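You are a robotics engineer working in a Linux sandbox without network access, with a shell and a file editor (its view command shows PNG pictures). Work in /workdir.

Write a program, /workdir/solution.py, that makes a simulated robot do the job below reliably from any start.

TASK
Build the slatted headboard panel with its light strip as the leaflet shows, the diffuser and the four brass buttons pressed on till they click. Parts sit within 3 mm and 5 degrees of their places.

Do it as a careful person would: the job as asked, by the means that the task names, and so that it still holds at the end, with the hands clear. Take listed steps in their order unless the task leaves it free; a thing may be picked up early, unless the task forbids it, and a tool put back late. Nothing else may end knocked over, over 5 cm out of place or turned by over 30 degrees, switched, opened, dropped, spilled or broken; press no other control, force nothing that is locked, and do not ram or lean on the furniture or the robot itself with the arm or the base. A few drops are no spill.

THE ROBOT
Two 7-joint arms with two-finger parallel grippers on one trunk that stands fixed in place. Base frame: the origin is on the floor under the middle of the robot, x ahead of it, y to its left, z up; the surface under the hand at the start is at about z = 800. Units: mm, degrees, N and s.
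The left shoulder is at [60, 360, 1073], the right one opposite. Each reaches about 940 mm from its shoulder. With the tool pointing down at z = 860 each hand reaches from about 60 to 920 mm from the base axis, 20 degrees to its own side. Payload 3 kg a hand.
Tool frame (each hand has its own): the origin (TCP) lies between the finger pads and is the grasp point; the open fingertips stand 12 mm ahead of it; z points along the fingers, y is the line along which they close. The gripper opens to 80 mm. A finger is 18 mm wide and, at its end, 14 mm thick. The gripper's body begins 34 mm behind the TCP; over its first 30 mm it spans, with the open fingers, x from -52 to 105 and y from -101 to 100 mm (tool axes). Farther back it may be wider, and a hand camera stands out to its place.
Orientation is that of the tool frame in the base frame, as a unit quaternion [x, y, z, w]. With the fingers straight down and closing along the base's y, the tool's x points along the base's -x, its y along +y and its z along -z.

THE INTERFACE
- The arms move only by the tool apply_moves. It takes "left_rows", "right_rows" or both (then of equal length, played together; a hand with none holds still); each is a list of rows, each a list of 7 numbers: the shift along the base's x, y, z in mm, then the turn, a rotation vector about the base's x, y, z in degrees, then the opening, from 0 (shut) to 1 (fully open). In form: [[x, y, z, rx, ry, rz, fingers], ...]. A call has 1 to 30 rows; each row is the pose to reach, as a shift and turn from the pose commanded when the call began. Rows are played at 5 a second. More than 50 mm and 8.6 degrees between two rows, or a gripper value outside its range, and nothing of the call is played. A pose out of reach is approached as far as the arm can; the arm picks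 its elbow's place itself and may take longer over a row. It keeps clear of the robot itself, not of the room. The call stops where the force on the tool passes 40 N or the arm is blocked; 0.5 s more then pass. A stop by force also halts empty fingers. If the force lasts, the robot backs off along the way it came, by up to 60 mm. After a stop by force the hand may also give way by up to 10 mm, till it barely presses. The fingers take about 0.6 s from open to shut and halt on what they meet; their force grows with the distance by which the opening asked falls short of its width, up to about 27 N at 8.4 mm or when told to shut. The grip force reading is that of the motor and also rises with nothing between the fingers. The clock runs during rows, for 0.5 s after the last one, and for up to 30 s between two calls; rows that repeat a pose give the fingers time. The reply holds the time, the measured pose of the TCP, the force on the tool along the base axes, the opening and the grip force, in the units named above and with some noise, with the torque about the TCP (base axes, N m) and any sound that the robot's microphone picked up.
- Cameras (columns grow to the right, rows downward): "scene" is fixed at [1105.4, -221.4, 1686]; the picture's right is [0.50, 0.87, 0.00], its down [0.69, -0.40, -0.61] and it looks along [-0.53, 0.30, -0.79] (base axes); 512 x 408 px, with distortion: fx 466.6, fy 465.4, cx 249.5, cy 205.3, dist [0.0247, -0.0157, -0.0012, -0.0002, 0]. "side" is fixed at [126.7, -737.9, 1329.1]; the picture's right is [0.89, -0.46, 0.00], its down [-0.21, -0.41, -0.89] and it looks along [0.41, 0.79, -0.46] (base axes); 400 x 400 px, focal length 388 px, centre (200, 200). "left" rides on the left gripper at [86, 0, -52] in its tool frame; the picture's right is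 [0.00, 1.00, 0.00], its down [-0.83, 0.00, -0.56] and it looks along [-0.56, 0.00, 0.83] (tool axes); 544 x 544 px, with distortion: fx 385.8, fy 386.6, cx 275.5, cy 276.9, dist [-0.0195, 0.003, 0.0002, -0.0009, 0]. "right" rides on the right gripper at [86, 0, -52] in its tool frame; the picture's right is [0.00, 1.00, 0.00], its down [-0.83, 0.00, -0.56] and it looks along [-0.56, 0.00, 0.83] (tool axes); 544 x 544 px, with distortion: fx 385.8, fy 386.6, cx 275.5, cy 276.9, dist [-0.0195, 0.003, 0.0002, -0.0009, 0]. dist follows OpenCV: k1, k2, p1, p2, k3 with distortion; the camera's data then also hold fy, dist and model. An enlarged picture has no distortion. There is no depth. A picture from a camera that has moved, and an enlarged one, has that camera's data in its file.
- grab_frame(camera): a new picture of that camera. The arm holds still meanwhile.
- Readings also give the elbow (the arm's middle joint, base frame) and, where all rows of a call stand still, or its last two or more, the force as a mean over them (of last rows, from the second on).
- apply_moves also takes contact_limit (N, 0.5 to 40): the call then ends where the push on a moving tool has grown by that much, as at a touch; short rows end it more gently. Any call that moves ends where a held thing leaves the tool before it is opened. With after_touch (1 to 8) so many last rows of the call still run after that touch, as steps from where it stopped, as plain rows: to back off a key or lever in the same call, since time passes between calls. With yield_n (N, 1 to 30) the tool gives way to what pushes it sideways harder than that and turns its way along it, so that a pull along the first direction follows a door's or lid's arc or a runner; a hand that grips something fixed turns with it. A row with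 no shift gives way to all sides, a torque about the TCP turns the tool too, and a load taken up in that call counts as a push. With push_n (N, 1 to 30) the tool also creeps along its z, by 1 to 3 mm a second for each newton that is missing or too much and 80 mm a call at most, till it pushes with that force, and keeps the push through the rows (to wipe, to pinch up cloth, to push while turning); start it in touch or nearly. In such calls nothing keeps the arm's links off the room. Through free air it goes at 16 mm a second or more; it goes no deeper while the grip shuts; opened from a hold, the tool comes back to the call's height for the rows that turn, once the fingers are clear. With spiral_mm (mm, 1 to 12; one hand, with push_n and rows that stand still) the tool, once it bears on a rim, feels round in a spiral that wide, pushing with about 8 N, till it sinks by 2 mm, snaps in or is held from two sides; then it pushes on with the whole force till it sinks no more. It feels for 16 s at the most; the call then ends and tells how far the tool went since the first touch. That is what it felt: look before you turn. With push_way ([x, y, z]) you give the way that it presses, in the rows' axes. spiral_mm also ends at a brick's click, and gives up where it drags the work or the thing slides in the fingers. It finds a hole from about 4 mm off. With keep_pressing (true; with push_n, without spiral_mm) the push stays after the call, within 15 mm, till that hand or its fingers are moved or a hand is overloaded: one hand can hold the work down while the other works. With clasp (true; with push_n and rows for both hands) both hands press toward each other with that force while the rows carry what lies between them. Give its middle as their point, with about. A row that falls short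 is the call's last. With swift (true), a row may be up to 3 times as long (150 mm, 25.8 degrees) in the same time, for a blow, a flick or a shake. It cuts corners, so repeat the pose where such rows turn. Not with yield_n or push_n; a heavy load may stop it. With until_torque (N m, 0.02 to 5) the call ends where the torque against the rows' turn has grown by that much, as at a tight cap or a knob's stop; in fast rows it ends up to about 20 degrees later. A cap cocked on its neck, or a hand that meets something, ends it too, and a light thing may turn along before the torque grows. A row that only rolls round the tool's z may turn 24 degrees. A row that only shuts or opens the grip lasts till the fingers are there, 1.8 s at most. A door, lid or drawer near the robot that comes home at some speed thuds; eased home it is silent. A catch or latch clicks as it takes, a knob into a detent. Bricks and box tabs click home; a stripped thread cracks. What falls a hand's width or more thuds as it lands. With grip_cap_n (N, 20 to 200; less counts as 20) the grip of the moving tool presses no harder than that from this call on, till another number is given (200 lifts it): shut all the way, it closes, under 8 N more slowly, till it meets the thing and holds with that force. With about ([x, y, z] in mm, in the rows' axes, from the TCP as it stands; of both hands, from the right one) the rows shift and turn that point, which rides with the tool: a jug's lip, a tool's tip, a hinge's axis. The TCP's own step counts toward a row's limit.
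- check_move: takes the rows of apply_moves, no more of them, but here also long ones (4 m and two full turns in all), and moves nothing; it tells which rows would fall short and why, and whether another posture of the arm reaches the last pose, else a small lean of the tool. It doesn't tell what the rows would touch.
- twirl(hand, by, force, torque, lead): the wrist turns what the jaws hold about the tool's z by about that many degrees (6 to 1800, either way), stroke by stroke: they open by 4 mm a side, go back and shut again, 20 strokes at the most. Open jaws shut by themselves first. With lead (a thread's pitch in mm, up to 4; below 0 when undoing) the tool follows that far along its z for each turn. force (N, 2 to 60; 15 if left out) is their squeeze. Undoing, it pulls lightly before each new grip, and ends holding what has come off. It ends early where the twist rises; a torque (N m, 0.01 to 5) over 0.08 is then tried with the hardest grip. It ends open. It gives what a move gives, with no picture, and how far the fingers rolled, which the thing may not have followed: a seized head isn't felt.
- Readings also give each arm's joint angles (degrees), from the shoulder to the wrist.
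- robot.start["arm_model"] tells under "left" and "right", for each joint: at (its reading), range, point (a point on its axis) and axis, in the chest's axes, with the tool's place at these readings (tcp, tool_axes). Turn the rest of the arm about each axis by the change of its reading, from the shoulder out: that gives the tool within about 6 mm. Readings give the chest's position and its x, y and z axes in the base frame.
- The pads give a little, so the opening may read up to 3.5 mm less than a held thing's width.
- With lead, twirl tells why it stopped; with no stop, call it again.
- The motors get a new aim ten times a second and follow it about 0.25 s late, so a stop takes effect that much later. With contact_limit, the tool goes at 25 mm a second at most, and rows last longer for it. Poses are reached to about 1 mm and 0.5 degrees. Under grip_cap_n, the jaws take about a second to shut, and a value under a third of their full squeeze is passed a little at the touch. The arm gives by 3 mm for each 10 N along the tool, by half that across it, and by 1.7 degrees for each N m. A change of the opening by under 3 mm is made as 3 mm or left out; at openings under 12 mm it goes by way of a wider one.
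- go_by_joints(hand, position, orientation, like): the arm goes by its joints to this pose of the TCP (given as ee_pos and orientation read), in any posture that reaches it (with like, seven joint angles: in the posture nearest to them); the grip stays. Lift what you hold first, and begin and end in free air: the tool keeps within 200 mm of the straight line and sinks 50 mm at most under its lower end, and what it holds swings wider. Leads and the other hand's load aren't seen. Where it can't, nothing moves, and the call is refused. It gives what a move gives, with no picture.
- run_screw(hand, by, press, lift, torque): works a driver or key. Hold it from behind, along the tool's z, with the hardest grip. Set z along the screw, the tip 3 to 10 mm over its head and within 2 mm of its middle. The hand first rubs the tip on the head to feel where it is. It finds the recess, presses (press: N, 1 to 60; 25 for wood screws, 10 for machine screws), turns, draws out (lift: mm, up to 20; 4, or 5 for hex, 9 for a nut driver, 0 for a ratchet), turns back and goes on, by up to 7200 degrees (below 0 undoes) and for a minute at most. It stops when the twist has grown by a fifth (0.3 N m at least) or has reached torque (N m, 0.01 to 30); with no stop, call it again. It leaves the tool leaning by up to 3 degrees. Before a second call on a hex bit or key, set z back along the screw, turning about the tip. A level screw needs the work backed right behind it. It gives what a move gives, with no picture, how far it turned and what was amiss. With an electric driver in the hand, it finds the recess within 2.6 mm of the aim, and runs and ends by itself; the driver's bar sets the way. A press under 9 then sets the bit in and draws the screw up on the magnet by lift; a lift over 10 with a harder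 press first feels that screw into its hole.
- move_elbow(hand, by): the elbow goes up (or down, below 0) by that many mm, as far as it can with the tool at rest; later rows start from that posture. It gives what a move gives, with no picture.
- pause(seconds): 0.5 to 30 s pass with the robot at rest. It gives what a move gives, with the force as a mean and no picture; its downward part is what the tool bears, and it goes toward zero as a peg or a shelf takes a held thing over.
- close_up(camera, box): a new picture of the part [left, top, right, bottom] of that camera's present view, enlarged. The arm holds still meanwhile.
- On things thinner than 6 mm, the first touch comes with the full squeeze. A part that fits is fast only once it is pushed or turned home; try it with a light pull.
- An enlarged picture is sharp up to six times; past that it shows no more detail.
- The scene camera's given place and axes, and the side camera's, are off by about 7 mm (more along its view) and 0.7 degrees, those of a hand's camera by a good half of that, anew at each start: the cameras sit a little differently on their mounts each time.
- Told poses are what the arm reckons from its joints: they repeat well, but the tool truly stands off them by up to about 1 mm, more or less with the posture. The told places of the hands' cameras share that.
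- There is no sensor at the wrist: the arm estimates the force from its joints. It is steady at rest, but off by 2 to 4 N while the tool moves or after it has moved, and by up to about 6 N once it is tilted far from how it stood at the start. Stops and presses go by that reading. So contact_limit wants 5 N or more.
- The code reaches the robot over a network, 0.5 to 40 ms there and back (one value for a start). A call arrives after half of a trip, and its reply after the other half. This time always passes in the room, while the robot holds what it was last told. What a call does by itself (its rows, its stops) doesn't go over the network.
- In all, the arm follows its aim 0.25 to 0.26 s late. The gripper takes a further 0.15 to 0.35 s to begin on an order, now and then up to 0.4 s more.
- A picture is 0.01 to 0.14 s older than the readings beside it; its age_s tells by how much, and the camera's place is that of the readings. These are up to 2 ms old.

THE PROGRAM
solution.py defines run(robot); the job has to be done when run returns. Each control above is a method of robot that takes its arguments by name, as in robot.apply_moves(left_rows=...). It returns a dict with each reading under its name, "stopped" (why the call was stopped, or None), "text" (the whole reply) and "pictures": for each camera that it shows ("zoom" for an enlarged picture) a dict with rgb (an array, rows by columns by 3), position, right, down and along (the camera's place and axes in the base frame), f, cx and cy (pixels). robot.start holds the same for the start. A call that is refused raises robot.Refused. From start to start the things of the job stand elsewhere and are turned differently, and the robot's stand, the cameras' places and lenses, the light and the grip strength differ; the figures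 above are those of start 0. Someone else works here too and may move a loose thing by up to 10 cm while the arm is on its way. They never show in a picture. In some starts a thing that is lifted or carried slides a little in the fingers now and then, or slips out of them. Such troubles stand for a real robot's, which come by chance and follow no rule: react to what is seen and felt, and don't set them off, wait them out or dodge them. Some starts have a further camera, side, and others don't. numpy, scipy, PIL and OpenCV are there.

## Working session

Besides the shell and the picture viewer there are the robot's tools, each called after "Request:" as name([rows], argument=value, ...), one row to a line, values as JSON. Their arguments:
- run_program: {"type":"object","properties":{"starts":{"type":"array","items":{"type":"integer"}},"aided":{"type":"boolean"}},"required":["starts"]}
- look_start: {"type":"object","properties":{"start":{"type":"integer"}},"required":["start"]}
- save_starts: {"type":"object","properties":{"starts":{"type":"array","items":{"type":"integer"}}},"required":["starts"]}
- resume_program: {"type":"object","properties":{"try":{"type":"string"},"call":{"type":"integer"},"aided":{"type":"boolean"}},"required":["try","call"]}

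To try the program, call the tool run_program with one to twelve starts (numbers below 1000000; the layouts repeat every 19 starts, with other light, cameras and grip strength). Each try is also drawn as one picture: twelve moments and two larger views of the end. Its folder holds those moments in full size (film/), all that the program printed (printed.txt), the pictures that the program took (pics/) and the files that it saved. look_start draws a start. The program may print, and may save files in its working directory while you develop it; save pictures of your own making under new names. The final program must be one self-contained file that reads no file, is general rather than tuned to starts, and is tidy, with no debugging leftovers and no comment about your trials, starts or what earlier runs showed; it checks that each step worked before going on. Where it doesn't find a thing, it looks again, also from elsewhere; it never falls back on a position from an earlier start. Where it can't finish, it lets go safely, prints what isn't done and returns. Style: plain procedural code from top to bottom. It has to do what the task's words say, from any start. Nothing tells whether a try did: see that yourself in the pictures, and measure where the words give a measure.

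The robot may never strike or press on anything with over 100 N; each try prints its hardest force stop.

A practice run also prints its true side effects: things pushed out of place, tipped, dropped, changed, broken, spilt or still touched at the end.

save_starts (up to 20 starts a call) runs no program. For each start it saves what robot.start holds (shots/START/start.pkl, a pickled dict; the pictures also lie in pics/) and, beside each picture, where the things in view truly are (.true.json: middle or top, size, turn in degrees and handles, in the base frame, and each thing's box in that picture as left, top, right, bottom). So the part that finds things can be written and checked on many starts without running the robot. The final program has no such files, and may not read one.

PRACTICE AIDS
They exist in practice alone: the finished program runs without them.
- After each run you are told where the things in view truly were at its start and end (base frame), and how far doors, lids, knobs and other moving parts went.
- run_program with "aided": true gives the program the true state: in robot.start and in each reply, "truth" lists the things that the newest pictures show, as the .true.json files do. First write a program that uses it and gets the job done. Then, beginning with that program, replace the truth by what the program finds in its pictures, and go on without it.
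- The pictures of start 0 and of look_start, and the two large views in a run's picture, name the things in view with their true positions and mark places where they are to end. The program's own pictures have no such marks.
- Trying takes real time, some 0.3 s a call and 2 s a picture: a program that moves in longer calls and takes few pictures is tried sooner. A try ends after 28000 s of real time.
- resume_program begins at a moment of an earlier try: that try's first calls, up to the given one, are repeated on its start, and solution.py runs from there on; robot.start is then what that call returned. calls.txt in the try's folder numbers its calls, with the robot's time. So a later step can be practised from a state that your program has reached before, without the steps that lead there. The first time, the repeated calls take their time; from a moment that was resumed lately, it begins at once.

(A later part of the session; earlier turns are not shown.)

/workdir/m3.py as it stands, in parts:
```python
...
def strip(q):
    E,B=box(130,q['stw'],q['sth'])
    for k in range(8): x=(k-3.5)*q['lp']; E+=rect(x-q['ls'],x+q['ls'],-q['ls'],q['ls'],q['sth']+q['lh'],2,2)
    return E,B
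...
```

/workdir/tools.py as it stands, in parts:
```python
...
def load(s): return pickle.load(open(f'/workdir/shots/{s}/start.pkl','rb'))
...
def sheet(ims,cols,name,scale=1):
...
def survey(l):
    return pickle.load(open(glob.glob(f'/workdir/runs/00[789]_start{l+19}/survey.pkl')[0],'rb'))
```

View /workdir/v/a.png

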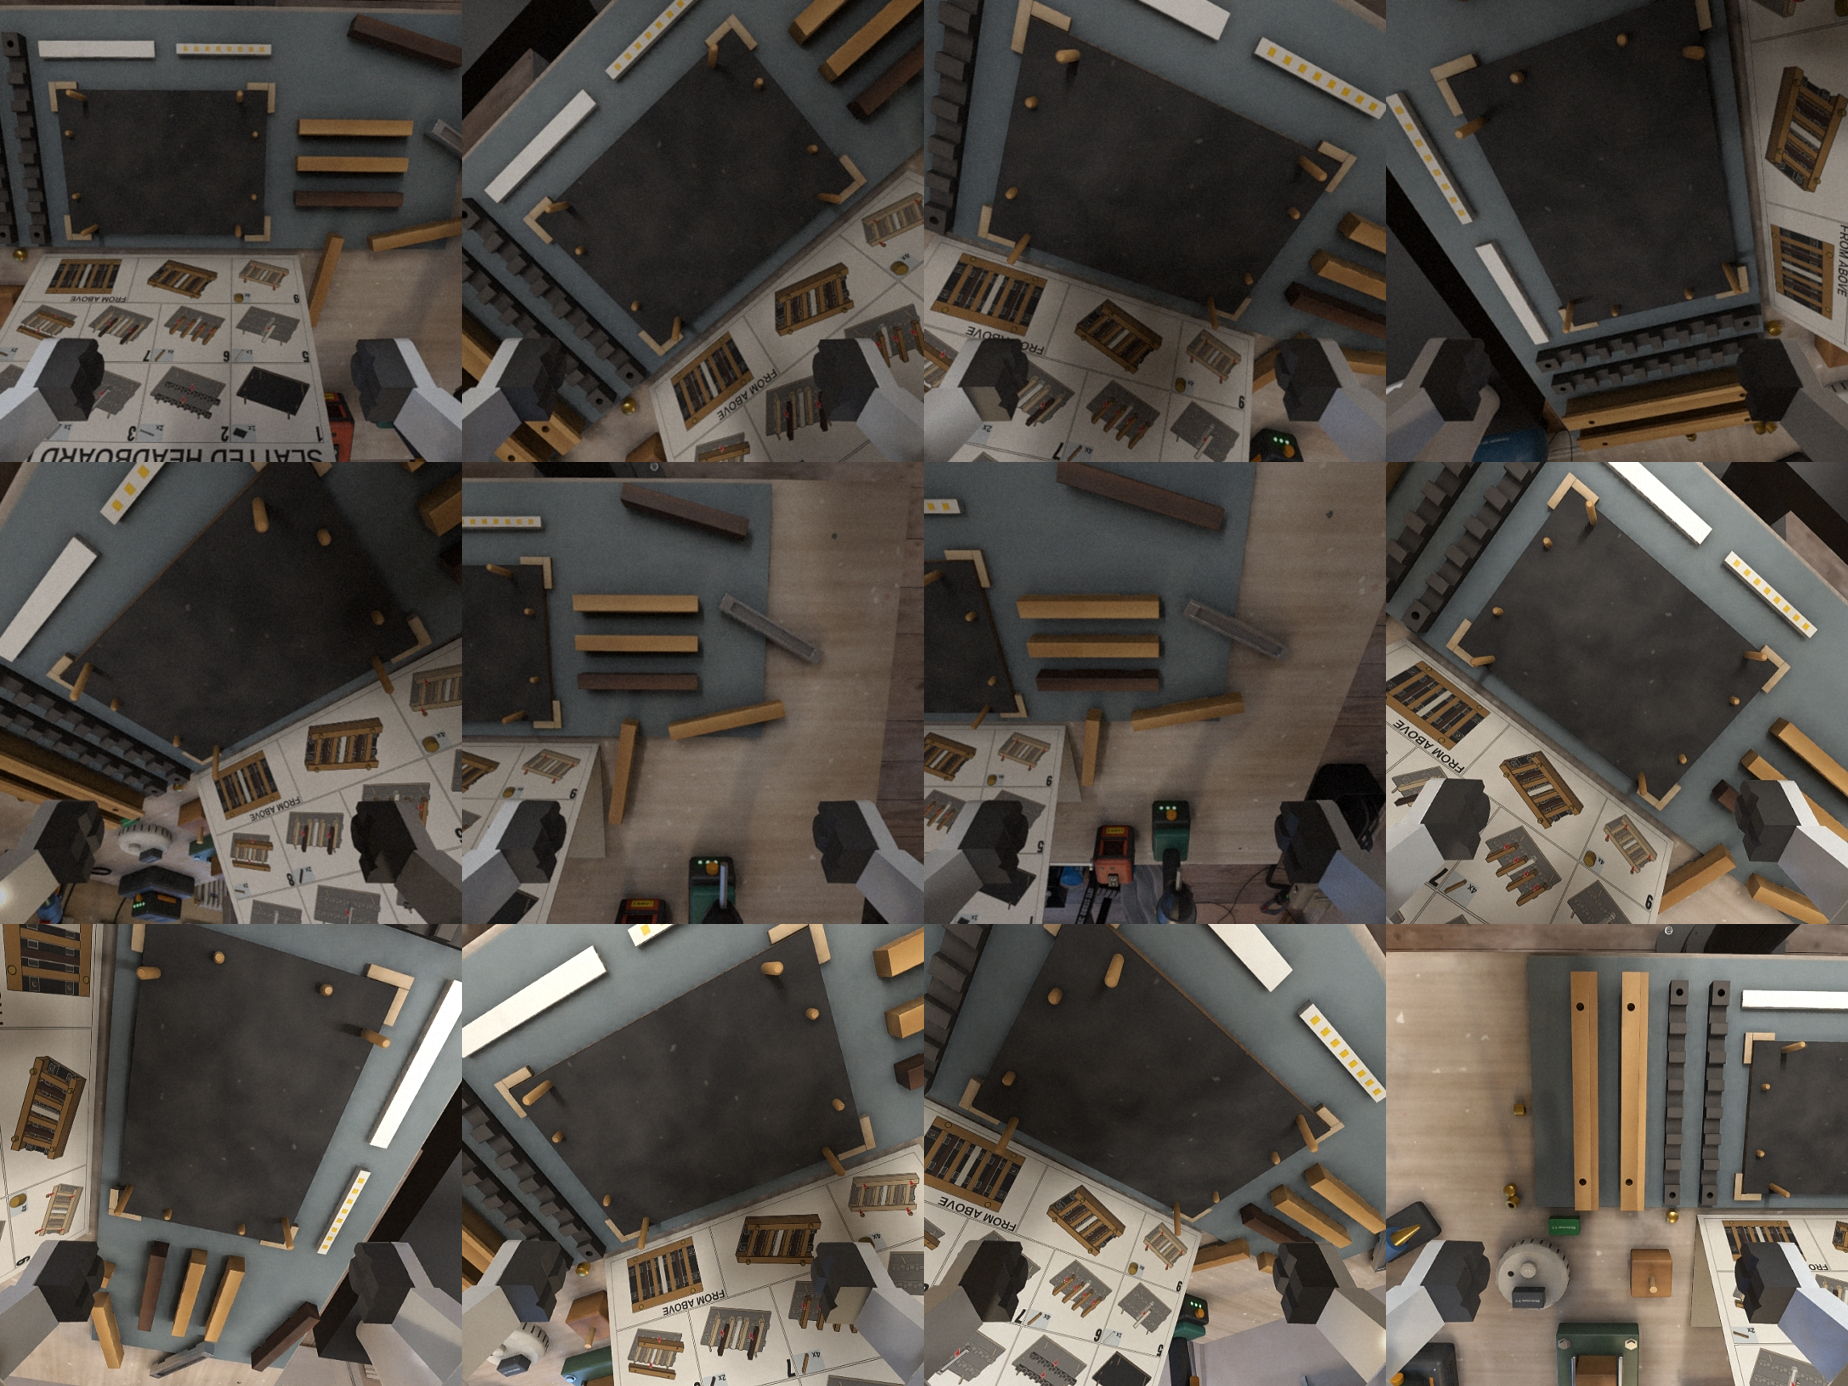

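View /workdir/v/b.png

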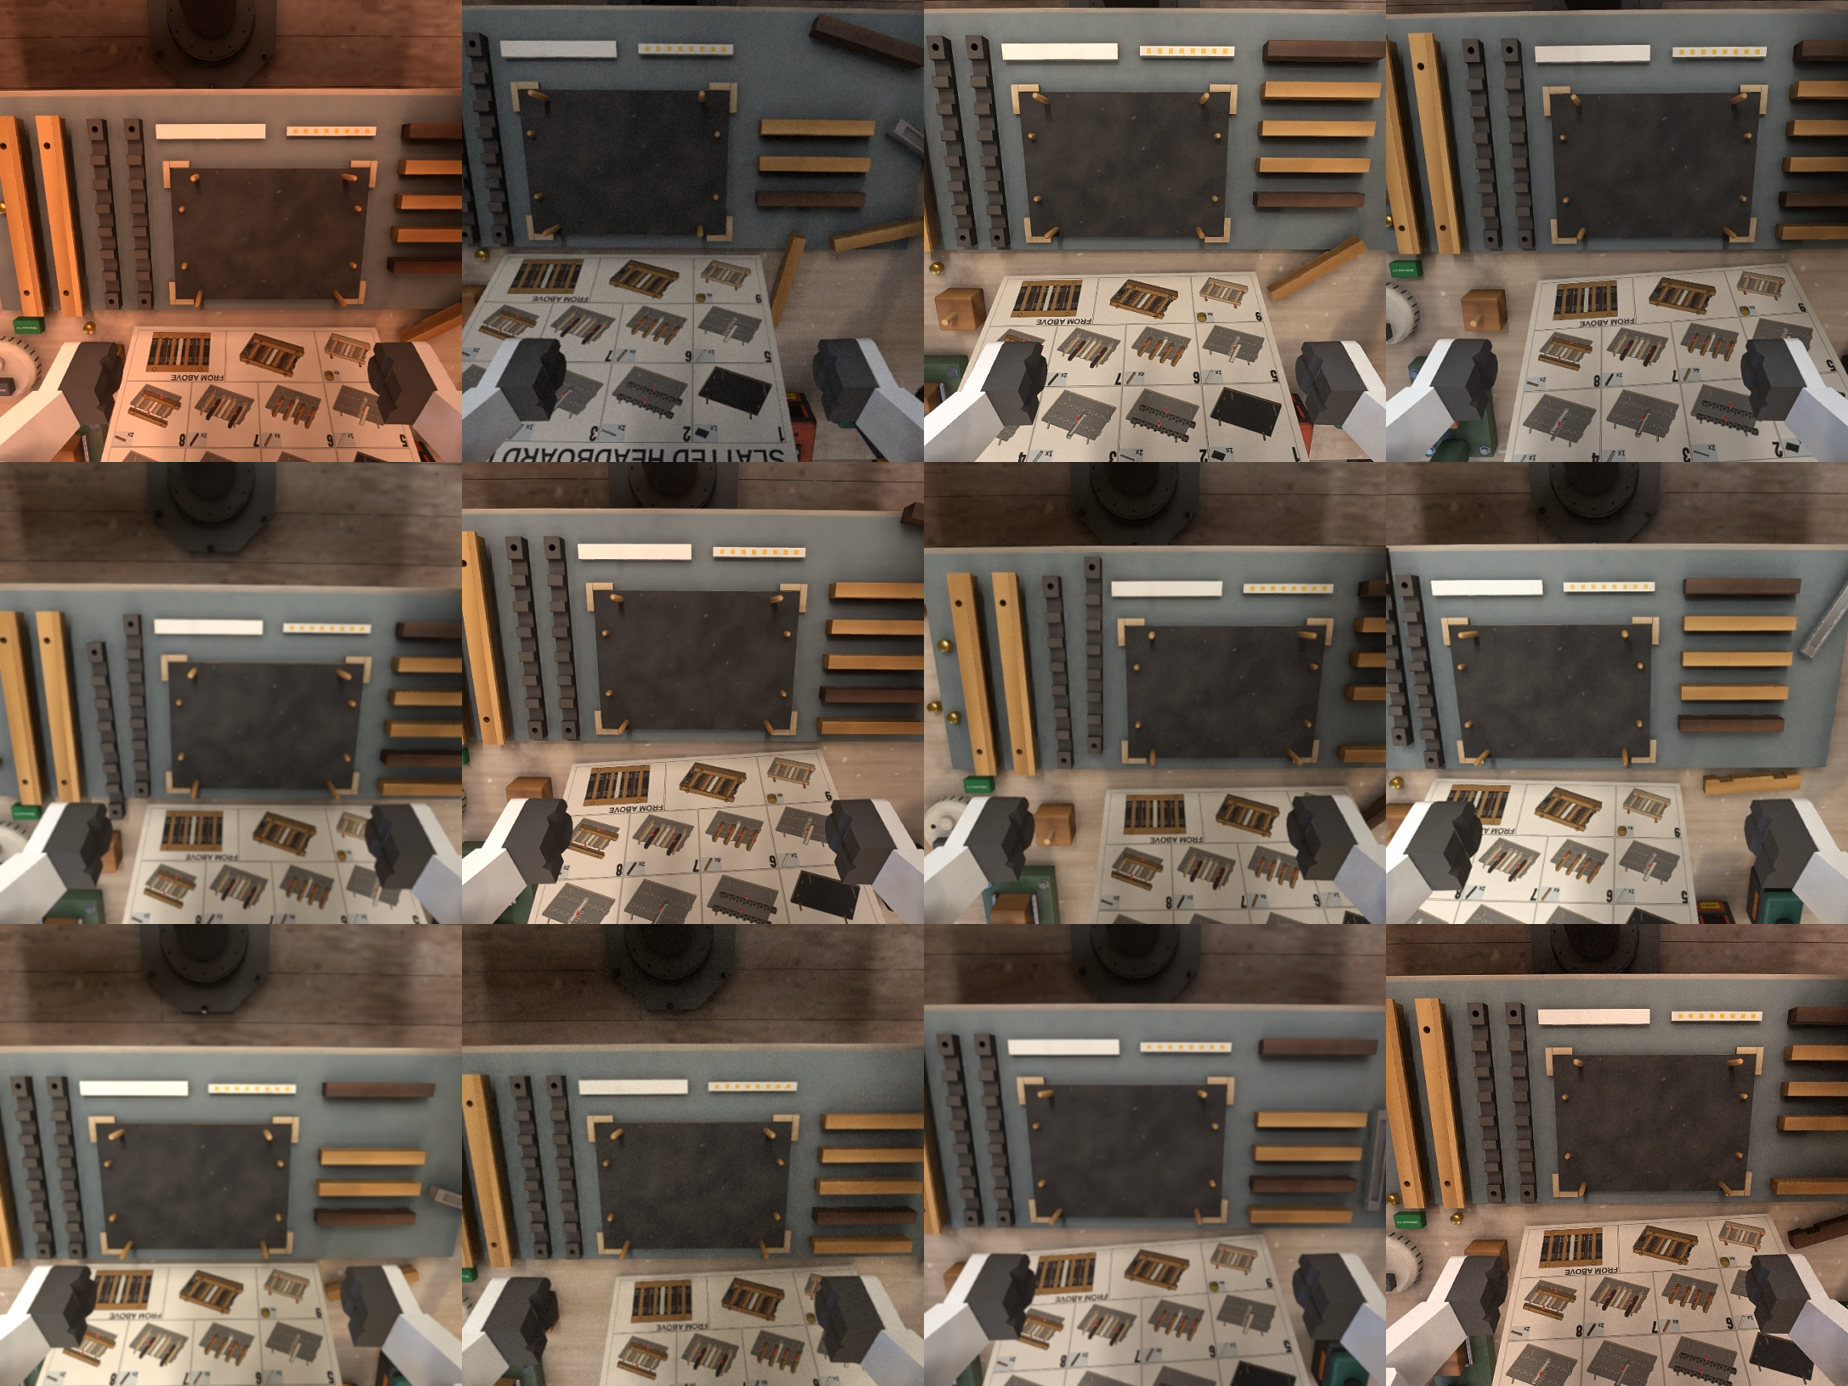

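```bash
mkdir -p /workdir/src; cd /workdir; cat > src/a_base.py <<'E'
"""Builds the slatted headboard panel with its light strip.

Lengths are in mm, angles in degrees, poses are 4 x 4 matrices in the base frame.
A part's frame lies in the middle of its bounding box, x along it and z up.
"""
import cv2
import numpy as np
from scipy.ndimage import gaussian_filter1d, maximum_filter1d
from scipy.spatial.transform import Rotation

HANDS = ('left', 'right')
SIDE = {'left': 1, 'right': -1}
TABLE_TOP = 800.0
BOARD_THICKNESS = 12.0
PANEL_THICKNESS = 12.0
SHORT_DOWELS = [(x, y) for x in (-45, 45) for y in (-133, 133)]
TALL_DOWELS = [(x, y) for x in (-93, 93) for y in (-110, 110)]
NOTCH_PITCH = 36.0

STATE = {}


# ---------------------------------------------------------------- poses

def shift(x=0.0, y=0.0, z=0.0):
    pose = np.eye(4)
    pose[:3, 3] = x, y, z
    return pose


def turn(x=0.0, y=0.0, z=0.0):
    """The pose that turns by this rotation vector."""
    pose = np.eye(4)
    pose[:3, :3] = Rotation.from_rotvec([x, y, z], degrees=True).as_matrix()
    return pose


def twist(values):
    return shift(*values[:3]) @ turn(*values[3:6])


def turn_vector(pose):
    return Rotation.from_matrix(pose[:3, :3]).as_rotvec(degrees=True)


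def inverse(pose):
    return np.linalg.inv(pose)


def apply(pose, points):
    return np.asarray(points, float) @ pose[:3, :3].T + pose[:3, 3]


def length(vector):
    return np.linalg.norm(vector, axis=-1)


def heading(vector):
    return np.degrees(np.arctan2(vector[1], vector[0]))


def tilt_of(pose):
    return np.degrees(np.arccos(np.clip(pose[2, 2], -1, 1)))


def apart(a, b):
    """Distance and angle between two poses."""
    return length(a[:3, 3] - b[:3, 3]), length(turn_vector(a @ inverse(b)))


def lattice(*axes):
    return np.stack(np.meshgrid(*axes, indexing='ij'), -1).reshape(-1, len(axes)).astype(float)


E
cat > src/b_shapes.py <<'E'
# ---------------------------------------------------------------- shapes
# An edge is a list of samples (point, direction); a box is (low corner, high corner).

def line(a, b):
    a, b = np.array(a, float), np.array(b, float)
    span = length(b - a)
    count = int(np.ceil(span / (3 if span < 45 else 6)))
    steps = (np.arange(count)[:, None] + 0.75) / (count + 0.5)
    return np.hstack([a + (b - a) * steps, np.tile((b - a) / span, (count, 1))])


def outline(corners):
    return [line(a, b) for a, b in zip(corners, corners[1:] + corners[:1])]


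def rectangle(x, y, z, middle=0.0):
    return outline([(middle - x, -y, z), (middle + x, -y, z), (middle + x, y, z), (middle - x, y, z)])


def circle(x, y, z, radius, count=12):
    angle = np.arange(count) * 2 * np.pi / count
    cos, sin, zero = np.cos(angle), np.sin(angle), np.zeros(count)
    return np.stack([x + radius * cos, y + radius * sin, z + zero, -sin, cos, zero], 1)


def prism(profile, half):
    """The edges of an (x, z) profile drawn out along y."""
    edges = [line((x, -half, z), (x, half, z)) for x, z in profile]
    for y in (-half, half):
        edges += outline([(x, y, z) for x, z in profile])
    return edges


def box(x0, x1, y0, y1, z0, z1):
    return np.array([[x0, y0, z0], [x1, y1, z1]], float)


def make_shape(size, edges, boxes, posts=()):
    """Posts are upright cylinders (x, y, radius, foot, top), whose outline depends on the view."""
    return {'size': np.array(size, float), 'edges': np.vstack(edges), 'boxes': np.array(boxes), 'posts': posts}


def bridge_shape(height, groove):
    """A slat or the channel: a bar with two notches underneath."""
    top, foot, notch = height / 2, -height / 2, 4 - height / 2
    underside = [(80, foot), (56.5, foot), (56.5, notch), (33.5, notch), (33.5, foot)]
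    edges = prism([(-80, top), (80, top)] + underside + [(-x, z) for x, z in underside[::-1]], 10)
    boxes = [box(a, b, -10, 10, foot, top - groove) for a, b in ((-80, -56.5), (-33.5, 33.5), (56.5, 80))]
    boxes.append(box(-80, 80, -10, 10, notch, top - groove))
    if groove:
        edges += rectangle(65.5, 6.5, top) + rectangle(65.5, 6.5, top - groove)
        boxes += [box(-80, 80, a, a + 3.5, notch, top) for a in (-10, 6.5)]
        boxes += [box(a, a + 14.5, -10, 10, notch, top) for a in (-80, 65.5)]
    return make_shape((160, 20, height), edges, boxes)


def batten_shape():
    profile, boxes, last = [(-147.5, -10), (-147.5, 10)], [box(-147.5, 147.5, -11, 11, -10, 0)], -147.5
    for notch in range(-3, 4):
        a, b = notch * NOTCH_PITCH - 10.5, notch * NOTCH_PITCH + 10.5
        profile += [(a - 1.5 * (notch > -3), 10), (a, 0), (b, 0), (b + 1.5 * (notch < 3), 10)]
        boxes.append(box(last, a, -11, 11, -10, 9))
        last = b
    edges = prism(profile + [(147.5, 10), (147.5, -10)], 11)
    edges += [circle(x, 0, z, 4.5) for x in (-133, 133) for z in (-10, 10)]
    return make_shape((295, 22, 20), edges, boxes + [box(last, 147.5, -11, 11, -10, 10)])


def rail_shape():
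    """The lip points along +y."""
    edges = np.vstack(prism([(-16, -19), (-16, 19), (16, 19), (16, 15), (6, 15), (6, -19)], 150))
    holes = [circle(x, -5, z, 4.5, 16) for x in (-110, 110) for z in (-19, 19)]
    return make_shape((300, 32, 38), [edges[:, [1, 0, 2, 4, 3, 5]]] + holes,
                      [box(-150, 150, -16, 6, -19, 19), box(-150, 150, -16, 16, 15, 19)])


def plain_shape(size, marks):
    x, y, z = np.array(size) / 2
    return make_shape(size, prism([(-x, -z), (-x, z), (x, z), (x, -z)], y) + marks, [box(-x, x, -y, y, -z, z)])


def panel_shape():
    """The frame lies in the middle of the top face."""
    posts = [(x, y, 4, 0, 11) for x, y in SHORT_DOWELS] + [(x, y, 4, 0, 45) for x, y in TALL_DOWELS]
    tips = [circle(x, y, top + 3, 2.4, 8) for x, y, _, _, top in posts]
    boxes = [box(x - 2.8, x + 2.8, y - 2.8, y + 2.8, 0, top) for x, y, _, _, top in posts]
    return make_shape((210, 300, 12), rectangle(105, 150, 0) + tips, boxes + [box(-105, 105, -150, 150, -12, 0)], posts)


LED_PLACES = (np.arange(8) - 3.5) * 15
SHAPES = {
    'panel': panel_shape(),
    'batten': batten_shape(),
    'channel': bridge_shape(18, 5),
    'strip': plain_shape((130, 12, 10.6), [edge for x in LED_PLACES for edge in rectangle(3, 3, 5.6, x)]),
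    'diffuser': plain_shape((160, 20, 9), rectangle(65.5, 6.5, -4.5)),
    'oak slat': bridge_shape(27, 0),
    'walnut slat': bridge_shape(27, 0),
    'rail': rail_shape(),
    'button': make_shape((18, 18, 15), [circle(0, 0, z, 9, 24) for z in (-7.5, 3.5)],
                         [box(-6.3, 6.3, -6.3, 6.3, -7.5, 7)], [(0, 0, 9, -7.5, 3.5)]),
}


def finger_boxes(gap):
    """Both fingers in the tool frame."""
    steps = ((14, -6, 12), (20, -15, -6), (26, -34, -15))
    one = [box(-9, 9, gap / 2, gap / 2 + thickness, back, front) for thickness, back, front in steps]
    return np.array(one + [np.sort(part * [1, -1, 1], 0) for part in one])


E
cat > src/c_fit.py <<'E'
# ---------------------------------------------------------------- fitting shapes to pictures

def make_view(hand, picture, tool, gap):
    told = shift(*picture['position'])
    left, _, right = np.linalg.svd(np.array([picture['right'], picture['down'], picture['along']]).T)
    told[:3, :3] = left @ right
    return {'hand': hand, 'told': told, 'eye': told @ STATE['mount'][hand], 'tool': tool, 'gap': gap,
            'image': cv2.GaussianBlur(picture['rgb'].astype(np.float32), (0, 0), 0.7),
            'focal': np.array([picture['f'], picture.get('fy') or picture['f']]),
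            'centre': np.array([picture['cx'], picture['cy']]) - 0.5,
            'lens': np.zeros(5) if picture.get('dist') is None else np.array(picture['dist'])}


def pixels(view, points):
    """Where points given in the camera's frame lie in the picture."""
    x, y = (points[..., axis] / np.maximum(points[..., 2], 1) for axis in (0, 1))
    k1, k2, p1, p2, _ = view['lens']
    square = np.minimum(x * x + y * y, 2)
    scale = 1 + k1 * square + k2 * square ** 2
    bent = [x * scale + 2 * p1 * x * y + p2 * (square + 2 * x * x), y * scale + p1 * (square + 2 * y * y) + 2 * p2 * x * y]
    return view['centre'] + view['focal'] * np.stack(bent, -1)


def project(view, points):
    return pixels(view, apply(inverse(view['eye']), points))


def sample(image, spots):
    flat = spots.reshape(len(spots), -1, 2).astype(np.float32)
    values = cv2.remap(image, flat[..., 0], flat[..., 1], cv2.INTER_LINEAR, borderMode=cv2.BORDER_REPLICATE)
    return values.reshape(spots.shape[:-1] + image.shape[2:])


def behind(points, eye, pose, boxes, grow=-0.15):
    """Which points the boxes hide from the eye."""
    start = apply(inverse(pose), points)[:, None]
    ray = apply(inverse(pose), eye) - start + 1e-9
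    a, b = (boxes[:, 0] - grow - start) / ray, (boxes[:, 1] + grow - start) / ray
    return (np.maximum(np.minimum(a, b).max(2), 0) < np.minimum(np.maximum(a, b).min(2), 1)).any(1)


def in_sight(view, points, things=()):
    """Which points are in the picture and hidden neither by the fingers nor by these things."""
    spots, eye = project(view, points), view['eye'][:3, 3]
    seen = (spots.min(1) > 4) & (spots.max(1) < view['image'].shape[0] - 5)
    seen &= ~behind(points, eye, view['tool'], finger_boxes(view['gap'] + 1), 1)
    for thing in things:
        seen &= ~behind(points, eye, thing['pose'], SHAPES[thing['kind']]['boxes'])
    return seen


def visible_edges(view, kind, pose, others):
    """The samples of a shape's edges that this view shows, in the shape's frame."""
    edges, eye = [SHAPES[kind]['edges']], apply(inverse(pose), view['eye'][:3, 3])
    for x, y, radius, foot, top in SHAPES[kind]['posts']:
        toward = np.arctan2(eye[1] - y, eye[0] - x)
        spread = np.arccos(min(radius / np.hypot(eye[0] - x, eye[1] - y), 1))
        for angle in (toward - spread, toward + spread):
            rim = x + radius * np.cos(angle), y + radius * np.sin(angle)
            edges.append(line((*rim, foot), (*rim, top)))
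    edges = np.vstack(edges)
    ray = eye - edges[:, :3]
    across = length(np.cross(ray, edges[:, 3:])) > 0.25 * length(ray)
    return edges[across & in_sight(view, apply(pose, edges[:, :3]), [{'kind': kind, 'pose': pose}, *others])]


def trace_edges(view, kind, pose, reach, others=()):
    """Samples the picture's contrast across each visible edge, reach mm to either side."""
    edges = visible_edges(view, kind, pose, others)
    if len(edges) < 3:
        return None
    relative = inverse(view['eye']) @ pose
    points = edges[:, :3]
    spots = pixels(view, apply(relative, points))
    along = pixels(view, apply(relative, points + 0.2 * edges[:, 3:])) - spots
    along /= length(along)[:, None]
    normal = along[:, ::-1] * [-1, 1]
    scale = view['focal'][0] / np.maximum(apply(relative, points)[:, 2], 30)
    half = int(2 * min(max(reach * np.median(scale), 2), 70)) + 4
    steps = np.arange(-half - 1, half + 2) / 2
    grid = (spots[:, None, None] + steps[:, None, None] * normal[:, None, None]
            + np.array([-1.5, 0, 1.5])[:, None] * along[:, None, None])
    colours = sample(view['image'], grid).mean(2)
    contrast = length(colours[:, 2:] - colours[:, :-2])
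    crest = (contrast / (maximum_filter1d(contrast, 7, axis=1) + 1e-6)) ** 4
    moved = [pixels(view, apply(relative @ twist(0.01 * step), points)) for step in np.eye(6)]
    slopes = np.stack([((other - spots) * normal).sum(1) / 0.01 for other in moved], 1)
    return {'view': view, 'points': points, 'spots': spots, 'normal': normal, 'scale': scale, 'half': half,
            'contrast': contrast, 'ridge': crest * contrast ** 2 / (contrast ** 2 + 16), 'slopes': slopes}


def nearest_crests(trace, reach):
    """Offset in pixels, and weight, of the likeliest crest near each edge sample."""
    contrast, half = trace['contrast'], trace['half']
    steps = np.arange(-half + 1, half) / 2
    peak = (contrast[:, 1:-1] >= contrast[:, 2:]) & (contrast[:, 1:-1] >= contrast[:, :-2])
    width = np.maximum(0.6 * reach * trace['scale'], 1.0)[:, None]
    merit = peak * np.minimum(contrast[:, 1:-1], 20) * np.exp(-0.5 * (steps / width) ** 2)
    rows, best = np.arange(len(merit)), merit.argmax(1)
    before, at, after = (contrast[rows, best + step] for step in range(3))
    offset = steps[best] + 0.25 * (before - after) / np.minimum(before - 2 * at + after, -1e-6)
    return offset, (merit.max(1) > 1.2) * np.minimum(at / 12, 1)


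def traces_of(views, kind, pose, reach, others):
    traces = [trace_edges(view, kind, pose, reach, others) for view in views]
    return [trace for trace in traces if trace]


def search_pose(views, kind, pose, spread, others=()):
    """The pose, within about this spread of shifts and turns, whose edges meet most contrast."""
    spread = np.array(spread, float)
    reach = 2 * max(spread[:3].max(), np.radians(spread[4:].max()) * SHAPES[kind]['size'][0] / 3)
    traces = traces_of(views, kind, pose, reach, others)
    if not traces:
        return pose
    random = np.random.default_rng(0)
    elite, cover = np.zeros((1, 6)), np.diag(spread ** 2)
    for blur in (0.12, 0.09, 0.06, 0.04, 0.03, 0.02):
        tries = elite[random.integers(len(elite), size=700)] + random.multivariate_normal(np.zeros(6), cover, 700)
        tries = np.vstack([elite, tries])
        score = -0.5 * ((tries / (spread + 1e-6)) ** 2).sum(1)
        for trace in traces:
            ridge = gaussian_filter1d(trace['ridge'], max(blur * trace['half'], 1), axis=1)
            ridge = np.pad(ridge - ridge.mean(1, keepdims=True), ((0, 0), (1, 1)))
            index = np.clip(2 * trace['slopes'] @ tries.T + trace['half'] + 1.5, 0, ridge.shape[1] - 1).astype(int)
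            score += np.take_along_axis(ridge, index, 1).sum(0)
        elite = tries[np.argsort(-score)[:25]]
        cover = 0.3 * np.cov(elite.T) + 0.1 * cover
    return pose @ twist(elite[0])


def polish_pose(views, kind, pose, spread, others=(), reaches=(2, 1.2, 0.8)):
    """Least squares on the nearest crests; the spread says how far the given pose is trusted."""
    firmness, total = 1 / (np.array(spread, float) + 1e-4) ** 2, np.zeros(6)
    for reach in reaches:
        traces = traces_of(views, kind, pose, reach, others)
        if not traces:
            break
        offset, weight = np.hstack([nearest_crests(trace, reach) for trace in traces])
        slopes = np.vstack([trace['slopes'] for trace in traces])
        noise = np.hstack([np.maximum(0.2 * reach * trace['scale'], 0.4) for trace in traces])
        step = np.zeros(6)
        for _ in range(5):
            trust = weight / (noise ** 2 + (offset - slopes @ step) ** 2) / 4
            step = np.linalg.solve((slopes.T * trust) @ slopes + np.diag(firmness),
                                   slopes.T @ (trust * offset) - firmness * total)
        pose, total = pose @ twist(step), total + step
    return pose


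def support(views, kind, pose, others=()):
    """For each visible edge sample, how clearly (0 to 1) the pictures show an edge there."""
    values = [np.zeros(0)]
    for trace in traces_of(views, kind, pose, 1, others):
        slack = int(round(2 * max(0.75, 0.3 * np.median(trace['scale']))))
        values.append(trace['ridge'][:, trace['half'] - slack:trace['half'] + slack + 1].max(1))
    return np.hstack(values)


def fit_pose(views, kind, pose, spread, others=()):
    return polish_pose(views, kind, search_pose(views, kind, pose, spread, others), spread, others)


def top_view(view, middle, half, step):
    """The picture laid onto a level square: rows run along x, columns along y. Also tells what is seen."""
    offsets = np.arange(-half, half + step / 2, step)
    points = lattice(middle[0] + offsets, middle[1] + offsets, [middle[2]])
    side = len(offsets)
    image = sample(view['image'], project(view, points).reshape(side, side, 2))
    coarse = points.reshape(side, side, 3)[::4, ::4]
    seen = in_sight(view, coarse.reshape(-1, 3)).reshape(coarse.shape[:2]).astype(np.uint8)
    return image, cv2.resize(cv2.erode(seen, None), (side, side), interpolation=cv2.INTER_NEAREST) > 0


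E
cat > src/d_panel.py <<'E'
# ---------------------------------------------------------------- the panel and the cameras' mounts

def spot_panel(view, middle):
    """The panel is the dark rectangle with a bright rim. Returns its rough pose, or None."""
    step, half = 3.0, 420
    image, seen = top_view(view, middle, half, step)
    light = np.log(image.mean(2) + 8)
    best_score, best_pose = 0.25, None
    for yaw in range(-90, 90, 3):
        spin = cv2.getRotationMatrix2D((half / step, half / step), -yaw, 1)
        turned, shown = (cv2.warpAffine(layer.astype(np.float32), spin, seen.shape) for layer in (light, seen))
        inner = cv2.blur(turned, (96, 66))
        rough = np.sqrt(np.maximum(cv2.blur(turned ** 2, (96, 66)) - inner ** 2, 0))
        long_rim, short_rim = cv2.blur(turned, (100, 3)), cv2.blur(turned, (3, 70))
        rims = [np.roll(long_rim, way * 37, 0) for way in (-1, 1)] + [np.roll(short_rim, way * 52, 1) for way in (-1, 1)]
        score = (0.5 * np.min(rims, 0) + 0.5 * np.mean(rims, 0) - inner - rough) * (cv2.blur(shown, (104, 74)) > 0.9)
        row, column = np.unravel_index(score.argmax(), score.shape)
        if score.max() > best_score:
            best_score = score.max()
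            best_pose = shift(*middle) @ turn(z=yaw) @ shift(row * step - half, column * step - half)
    return best_pose


def calibrate(hand, views, panel):
    """Finds how the hand's camera sits on its mount, and the panel's pose as this hand reckons it."""
    poses = [fit_pose([view], 'panel', panel, (6, 6, 4, 0.4, 0.4, 0.8)) for view in views]
    good = [support([view], 'panel', pose).sum() > 60 for view, pose in zip(views, poses)]
    views, poses = ([item for item, keep in zip(items, good) if keep] for items in (views, poses))
    if len(views) < 3:
        return None
    spread = np.array([6, 6, 6, 0.6, 0.6, 0.6, 20, 20, 5, 0.1, 0.1, 3] + [0.3, 0.3, 0.3, 0.04, 0.04, 0.04] * len(views))
    values = np.zeros(len(spread))

    def relative(values, index):
        eye = views[index]['told'] @ twist(values[:6] + values[12 + 6 * index:18 + 6 * index])
        return inverse(eye) @ panel @ twist(values[6:12])

    for reach in (1.5, 1.5, 1):
        traces = [trace_edges(view, 'panel', pose, reach) for view, pose in zip(views, poses)]
        offset, weight = np.hstack([nearest_crests(trace, reach) for trace in traces])

        def misses(values):
            return np.hstack([((pixels(trace['view'], apply(relative(values, index), trace['points']))
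                                - trace['spots']) * trace['normal']).sum(1) for index, trace in enumerate(traces)]) - offset

        for noise in (5, 1.5, 0.5, 0.4):
            miss = misses(values)
            slopes = np.stack([(misses(values + 0.01 * step) - miss) / 0.01 for step in np.eye(len(values))], 1)
            trust = weight / (noise ** 2 + miss ** 2) / 2
            values -= np.linalg.solve((slopes.T * trust) @ slopes + np.diag(spread ** -2.0),
                                      slopes.T @ (trust * miss) + values / spread ** 2)
        poses = [view['eye'] @ relative(values, index) for index, view in enumerate(views)]
    STATE['mount'][hand] = twist(values[:6])
    for view in views:
        view['eye'] = view['told'] @ STATE['mount'][hand]
    STATE['dbg'] = values, miss, weight
    return panel @ twist(values[6:12])


E
cat > off.py <<'E'
import glob,time
from tools import *
for f in sorted(glob.glob('/workdir/src/[a-z]_*.py')): exec(compile(open(f).read(),f,'exec'))
np.set_printoptions(precision=2,suppress=True,linewidth=200)
CAMT=shift(86,0,-52); CAMT[:3,:3]=np.array([[0,1,0],[-0.8268,0,-0.5625],[-0.5625,0,0.8268]]).T
def mk(h,p,g):
    v=make_view(h,p,None,g); v['tool']=v['told']@inverse(CAMT); v['rgb']=p['rgb']; return v
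def draw(v,things,scale=1.0,others=()):
    im=cv2.resize(v['rgb'],None,fx=scale,fy=scale,interpolation=cv2.INTER_CUBIC)
    for t in things:
        E=visible_edges(v,t['kind'],t['pose'],others)
        for a in project(v,apply(t['pose'],E[:,:3])): cv2.circle(im,(int((a[0]+.5)*scale),int((a[1]+.5)*scale)),0 if scale<1.4 else 1,(0,255,0),-1)
    return im
E
cat > t1.py <<'E'
from off import *
out={}
for l in range(19):
    S=survey(l); STATE['mount']={h:np.eye(4) for h in HANDS}
    t0=time.time()
    v=mk(*[(h,p,g) for t,h,p,g in S['log'] if t=='over'][0])
    P=spot_panel(v,np.array([530,80,824.]))
    print(l,'rough',P[:3,3]-S['C'],round(heading(P[:,0]),1),round(time.time()-t0,1))
    P=fit_pose([v],'panel',P,(4,4,0.5,0,0,2)); pan={}
    for h in HANDS:
        V=[mk(h,p,g) for t,hh,p,g in S['log'] if t=='cal' and hh==h]
        Q=calibrate(h,V,P); x,m,w=STATE['dbg']; pan[h]=Q
        print('  ',h[0],len(V),(len(x)-12)//6,Q[:3,3]-S['C'],turn_vector(Q),'mount',x[:6],'res',np.median(abs(m[w>0.5])).round(2),'pv',abs(x[12:].reshape(-1,6)).max(0)[[0,1,2]])
    out[l]=(dict(STATE['mount']),pan)
pickle.dump(out,open('v/cal.pkl','wb'))
E
time python t1.py
```

```text
0 rough [7. 4. 0.] 0.0 0.1
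   l 4 4 [-0.37 -0.53 -0.21] [ 0.   -0.   -0.17] mount [-3.29 -1.13 -2.99  0.37 -0.17  0.13] res 0.16 pv [0.16 0.32 0.42]
   r 4 4 [-0.57  0.12 -0.01] [-0.07  0.04  0.01] mount [-2.55 -3.54  3.06 -0.28  0.4   0.48] res 0.15 pv [0.12 0.13 0.14]
1 rough [ 2. -2.  0.] 0.0 0.1
   l 4 4 [-0.85  0.2  -0.01] [-0.03  0.01 -0.2 ] mount [ 2.3  -1.13 -1.96 -0.29 -0.01  0.12] res 0.16 pv [0.11 0.06 0.2 ]
   r 4 4 [-0.25  0.29 -0.09] [-0.04  0.02  0.15] mount [ 1.97  5.01 -2.54 -0.29 -0.04 -0.44] res 0.13 pv [0.13 0.11 0.25]
2 rough [5. 5. 0.] 0.0 0.1
   l 4 4 [-0.92 -0.22 -0.15] [ 0.04  0.07 -0.12] mount [-4.04 -0.66 -1.33  0.11 -0.04  0.11] res 0.12 pv [0.21 0.25 0.34]
   r 4 4 [-1.86  0.84  0.77] [-0.02  0.12  0.04] mount [ 3.11 -0.96  4.4   0.07 -0.08 -0.14] res 0.12 pv [0.11 0.17 0.36]
3 rough [8. 4. 0.] 0.0 0.1
   l 4 4 [ 0.85 -0.05 -0.41] [ 0.05 -0.08 -0.1 ] mount [ 1.79 -1.29 -2.97  0.02 -0.59  0.26] res 0.14 pv [0.13 0.09 0.11]
   r 4 4 [ 0.67 -0.82 -0.79] [-0.03 -0.03  0.08] mount [-5.07 -1.3   6.97  0.17 -0.16 -0.52] res 0.14 pv [0.08 0.14 0.17]
4 rough [8. 1. 0.] 0.0 0.1
   l 4 4 [ 0.51 -1.22  0.24] [ 0.06 -0.13 -0.38] mount [-1.34 -0.16  0.07  0.36 -0.08 -0.11] res 0.26 pv [0.12 0.11 0.18]
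   r 4 4 [-0.94 -0.2   1.14] [-0.   -0.02  0.01] mount [ 4.68 -0.7   2.46  0.31  0.48  0.13] res 0.14 pv [0.11 0.09 0.11]
5 rough [6. 0. 0.] 0.0 0.1
   l 4 4 [ 0.44 -0.01  0.13] [ 0.04  0.   -0.21] mount [-0.73  1.37  0.06  0.35 -0.03 -0.01] res 0.14 pv [0.12 0.13 0.27]
   r 4 4 [ 1.11 -0.57  0.46] [0.04 0.01 0.4 ] mount [ 0.67  0.21 -0.92 -0.01 -0.09 -0.34] res 0.2 pv [0.15 0.13 0.19]
6 rough [ 1. -1.  0.] 0.0 0.1
   l 4 4 [ 0.73 -0.46 -0.25] [ 0.02 -0.04 -0.15] mount [-0.41  1.98 -0.03  0.38 -0.08  0.41] res 0.17 pv [0.13 0.16 0.22]
   r 4 4 [ 0.88 -1.48 -1.05] [-0.06 -0.07  0.17] mount [-0.03  2.86  3.21  0.01  0.27  0.32] res 0.13 pv [0.16 0.09 0.17]
7 rough [ 1. -5.  0.] 0.0 0.1
   l 4 4 [ 0.21 -0.81  0.17] [-0.02 -0.02 -0.14] mount [2.16 2.07 3.95 0.09 0.02 0.53] res 0.16 pv [0.14 0.07 0.11]
   r 4 4 [ 0.31 -1.1   1.2 ] [-0.05 -0.05  0.22] mount [ 0.56 -0.27  6.69  0.26  0.17 -0.03] res 0.14 pv [0.16 0.08 0.11]
8 rough [  5. -10.   0.] 0.0 0.1
   l 4 4 [ 0.63 -0.65 -0.48] [-0.01 -0.03 -0.44] mount [ 4.27 -2.14 -3.02  0.07  0.53  0.02] res 0.27 pv [0.2  0.09 0.13]
   r 4 4 [0.61 0.42 0.49] [0.03 0.03 0.1 ] mount [-1.81 -2.03 -0.88 -0.29  0.12 -0.02] res 0.15 pv [0.13 0.09 0.17]
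9 rough [ 2. -6.  0.] 0.0 0.1
   l 4 4 [-0.49  0.36  0.41] [ 0.08  0.03 -0.23] mount [ 2.68 -3.1   1.69 -0.16  0.36  0.21] res 0.22 pv [0.1  0.08 0.19]
   r 4 4 [-0.28  1.1  -0.09] [ 0.05  0.05 -0.12] mount [ 0.33 -0.86 -1.41 -0.25  0.16 -0.07] res 0.18 pv [0.17 0.22 0.22]
10 rough [1. 2. 0.] 0.0 0.1
   l 4 4 [-0.14 -0.53  0.58] [ 0.06  0.05 -0.24] mount [-1.62  4.23  1.56  0.22 -0.09  0.11] res 0.22 pv [0.07 0.1  0.14]
   r 4 4 [ 0.98 -0.24  0.38] [-0.01 -0.02  0.03] mount [-1.56  0.79 -1.72 -0.1  -0.17 -0.17] res 0.12 pv [0.1  0.05 0.08]
11 rough [3. 1. 0.] 0.0 0.1
   l 4 4 [ 1.33  0.4  -0.06] [ 0.08 -0.03 -0.05] mount [-2.13  0.68 -6.    0.11 -0.    0.45] res 0.13 pv [0.14 0.13 0.12]
   r 4 4 [ 0.21 -0.92  0.64] [-0.03  0.05  0.12] mount [ 0.12 -1.83  3.26  0.06  0.66  0.26] res 0.14 pv [0.32 0.12 0.16]
12 rough [ 2. -3.  0.] 0.0 0.1
   l 4 4 [ 0.06 -0.15  0.12] [ 0.05  0.05 -0.13] mount [ 3.82  0.49  2.26 -0.1  -0.08  0.34] res 0.19 pv [0.25 0.16 0.11]
   r 4 4 [ 0.63  0.32 -1.48] [ 0.06 -0.    0.1 ] mount [-7.32  4.03  3.07  0.29  0.03 -0.39] res 0.11 pv [0.13 0.09 0.22]
13 rough [3. 0. 0.] 0.0 0.1
   l 4 4 [ 0.14  0.39 -0.58] [ 0.01 -0.06 -0.15] mount [ 1.96 -1.29 -1.93 -0.19 -0.25  0.11] res 0.16 pv [0.09 0.16 0.27]
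   r 4 4 [-0.03  0.64  0.2 ] [-0.05 -0.04  0.2 ] mount [0.09 4.91 5.32 0.29 0.26 0.13] res 0.12 pv [0.1  0.14 0.36]
14 rough [ 2. -2.  0.] 0.0 0.1
   l 4 4 [ 0.46  0.35 -0.46] [-0.03  0.02 -0.13] mount [ 2.75 -0.23  3.82 -0.15 -0.09  0.25] res 0.14 pv [0.15 0.06 0.14]
   r 4 4 [ 0.92 -0.63  0.3 ] [-0.09 -0.03  0.28] mount [-0.18 -0.08 -1.48 -0.46  0.36 -0.37] res 0.23 pv [0.08 0.1  0.11]
15 rough [ 1. -1.  0.] 0.0 0.1
   l 4 4 [ 0.17 -0.44  1.18] [ 0.02 -0.03 -0.13] mount [ 0.58  1.32 -0.61 -0.19 -0.01  0.24] res 0.18 pv [0.04 0.09 0.15]
   r 4 4 [-0.61  0.2   0.46] [ 0.01 -0.03  0.23] mount [-4.89  0.86 -4.04  0.01  0.07 -0.33] res 0.15 pv [0.06 0.05 0.06]
16 rough [ 7. -3.  0.] 0.0 0.1
   l 4 4 [ 0.07 -0.58 -0.98] [ 0.04 -0.07 -0.24] mount [ 2.2   1.04 -1.46  0.49  0.07 -0.16] res 0.17 pv [0.08 0.12 0.13]
   r 4 4 [-0.36 -0.63  0.64] [-0.1  -0.05  0.18] mount [-1.12 -0.19 -0.46 -0.22  0.16 -0.21] res 0.14 pv [0.06 0.12 0.24]
17 rough [ 3. -2.  0.] 0.0 0.1
   l 4 4 [ 0.59 -0.26 -0.15] [ 0.   -0.04 -0.16] mount [ 1.13  0.48  3.27  0.26 -0.08  0.28] res 0.15 pv [0.11 0.13 0.24]
   r 4 4 [ 0.67 -1.08 -0.1 ] [-0.01 -0.09  0.21] mount [ 2.01  0.72 -0.66 -0.06  0.07 -0.19] res 0.15 pv [0.16 0.03 0.08]
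18 rough [ 2. -1.  0.] 0.0 0.1
   l 4 4 [-0.91 -0.39  0.31] [ 0.    0.08 -0.15] mount [ 0.57 -1.66 -2.3  -0.33 -0.14  0.01] res 0.25 pv [0.13 0.16 0.18]
   r 4 4 [-0.68 -0.54 -0.29] [-0.07 -0.01  0.18] mount [ 0.64 -0.41 -6.73 -0.31  0.14 -0.23] res 0.13 pv [0.08 0.11 0.34]
real	0m16.728s
user	0m30.631s
sys	0m0.483s
```

```bash
cd /workdir; cat >> off.py <<'E'
KIND={'notched batten':'batten','oak capping rail':'rail','walnut slat':'walnut slat','oak slat':'oak slat','aluminium light channel':'channel','light strip':'strip','opal diffuser':'diffuser','brass cover button':'button'}
import os
CAL=pickle.load(open('/workdir/v/cal.pkl','rb')) if os.path.exists('/workdir/v/cal.pkl') else None
def setup(l):
    S=survey(l); STATE['mount'],STATE['panel']=CAL[l]; return S
def views(S,tag,h=None): return [mk(hh,p,g) for t,hh,p,g in S['log'] if t==tag and h in(None,hh)]
E
cat > t2.py <<'E'
from off import *
rows={}; ims=[]
def col(v,X):
    X=np.array(X,float); ok=in_sight(v,X)
    return np.median(sample(v['image'],project(v,X[ok])[None])[0],0) if ok.sum()>3 else None
for l in range(19):
    S=setup(l); C=S['C']
    for h in HANDS:
        V=views(S,'cal',h)
        mat=np.median([c for c in [col(v,C+lattice([-125,-130],np.arange(-100,101,10),[-12])) for v in V] if c is not None],0)
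        pan=np.median([col(v,C+lattice(np.arange(-80,81,20),np.arange(-100,101,20),[0])) for v in V],0)
        print(l,h[0],mat.round(),pan.round(),end='   ' if h=='left' else '\n')
        def add(k,c):
            if c is not None:
                x=np.log((c+3)/(mat+3)); rows.setdefault(k,[]).append([x.mean(),x[0]-x[1],x[1]-x[2]])
        add('panel',pan)
        for v in views(S,'zone',h):
            for t in S['T']:
                k=KIND[t['name']]
                if t['tilt']>20 or k=='button': continue
                R=shift(*t['centre'])@turn(z=t['yaw']+(90 if t['size'][1]>t['size'][0] else 0))
                add(k,col(v,apply(R,lattice(np.arange(-55,56,5),[-3,3],[t['size'][2]/2]))))
            for p in ([150,560,-24],[0,560,-24],[-100,-520,-24],[50,-540,-24]): add('table',col(v,C+p+lattice([-9,0,9],[-9,0,9],[0])))
            for p in ([-170,400,-12],[-100,175,-12],[-190,-400,-12],[0,-420,-12]): add('mat',col(v,C+p+lattice([-3,0,3],[-3,0,3],[0])))
for k,r in rows.items(): print(k,len(r)); print(np.percentile(r,[0,3,50,97,100],axis=0).T)
L=[];Rr=[]
for l in (0,1,4,7,8,11,13,14,16,18):
    S=setup(l); C=S['C']
    L.append(top_view(views(S,'zone','left')[0],C+[20,350,-12],270,1.5)[0].astype(np.uint8))
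    Rr.append(top_view(views(S,'zone','right')[0],C+[20,-330,-12],270,1.5)[0].astype(np.uint8))
sheet(L+Rr,5,'v/a.png')
E
python t2.py
```

```text
0 l [132.  98.  78.] [55. 34. 25.]   0 r [116. 121. 118.] [48. 44. 41.]
1 l [78. 82. 84.] [34. 32. 31.]   1 r [127. 133. 131.] [52. 49. 46.]
2 l [107. 107. 100.] [46. 40. 36.]   2 r [127. 131. 126.] [56. 51. 47.]
3 l [106. 109. 106.] [44. 40. 37.]   3 r [116. 122. 126.] [50. 47. 47.]
4 l [125. 128. 124.] [54. 49. 45.]   4 r [113. 113. 108.] [48. 43. 39.]
5 l [130. 125. 116.] [54. 46. 41.]   5 r [124. 122. 115.] [52. 45. 40.]
6 l [114. 115. 109.] [46. 41. 37.]   6 r [119. 121. 116.] [49. 44. 41.]
7 l [135. 138. 133.] [58. 54. 50.]   7 r [134. 132. 126.] [56. 49. 44.]
8 l [118. 120. 113.] [53. 48. 43.]   8 r [98. 97. 91.] [42. 37. 33.]
9 l [112. 113. 105.] [48. 43. 39.]   9 r [111. 114. 110.] [47. 43. 39.]
10 l [117. 118. 114.] [52. 47. 44.]   10 r [130. 131. 125.] [54. 49. 45.]
11 l [136. 126. 116.] [57. 47. 41.]   11 r [119. 125. 120.] [47. 44. 41.]
12 l [137. 137. 131.] [60. 54. 50.]   12 r [127. 129. 126.] [54. 49. 45.]
13 l [108. 118. 121.] [43. 42. 42.]   13 r [137. 131. 121.] [57. 48. 42.]
14 l [131. 135. 130.] [60. 55. 51.]   14 r [132. 136. 131.] [57. 53. 48.]
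15 l [115. 119. 114.] [50. 46. 42.]   15 r [121. 125. 119.] [53. 48. 44.]
16 l [93. 95. 91.] [41. 38. 34.]   16 r [133. 136. 130.] [60. 55. 50.]
17 l [117. 111. 100.] [48. 40. 34.]   17 r [135. 139. 134.] [55. 51. 46.]
18 l [107. 107. 102.] [48. 43. 39.]   18 r [118. 121. 116.] [51. 46. 43.]
panel 38
[[-0.98 -0.97 -0.91 -0.85 -0.84]
 [ 0.09  0.1   0.11  0.12  0.15]
 [ 0.03  0.03  0.04  0.06  0.08]]
walnut slat 74
[[-1.03 -0.76 -0.5  -0.22 -0.18]
 [ 0.18  0.19  0.31  0.36  0.38]
 [ 0.07  0.07  0.17  0.23  0.24]]
oak slat 148
[[-0.24 -0.18  0.01  0.18  0.21]
 [ 0.28  0.29  0.33  0.38  0.39]
 [ 0.35  0.38  0.45  0.51  0.53]]
channel 36
[[-0.55 -0.51 -0.28  0.06  0.24]
 [ 0.06  0.08  0.12  0.17  0.17]
 [ 0.01  0.02  0.05  0.09  0.09]]
strip 22
[[0.4  0.41 0.52 0.59 0.6 ]
 [0.04 0.06 0.11 0.14 0.15]
 [0.08 0.08 0.13 0.22 0.24]]
table 152
[[-0.33 -0.27  0.02  0.21  0.27]
 [ 0.15  0.16  0.2   0.23  0.26]
 [ 0.1   0.11  0.15  0.19  0.22]]
mat 152
[[-0.82 -0.67 -0.16  0.11  0.19]
 [-0.02 -0.01  0.    0.07  0.28]
 [-0.02 -0.02  0.    0.08  0.25]]
batten 76
[[-0.82 -0.72 -0.56 -0.42 -0.4 ]
 [ 0.1   0.11  0.12  0.13  0.15]
 [ 0.04  0.05  0.06  0.07  0.08]]
rail 76
[[-0.28 -0.25  0.06  0.22  0.24]
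 [ 0.3   0.3   0.31  0.37  0.39]
 [ 0.4   0.43  0.45  0.48  0.51]]
diffuser 34
[[ 0.5   0.52  0.66  0.77  0.77]
 [-0.02 -0.01  0.04  0.08  0.08]
 [-0.05 -0.05  0.02  0.06  0.06]]
```

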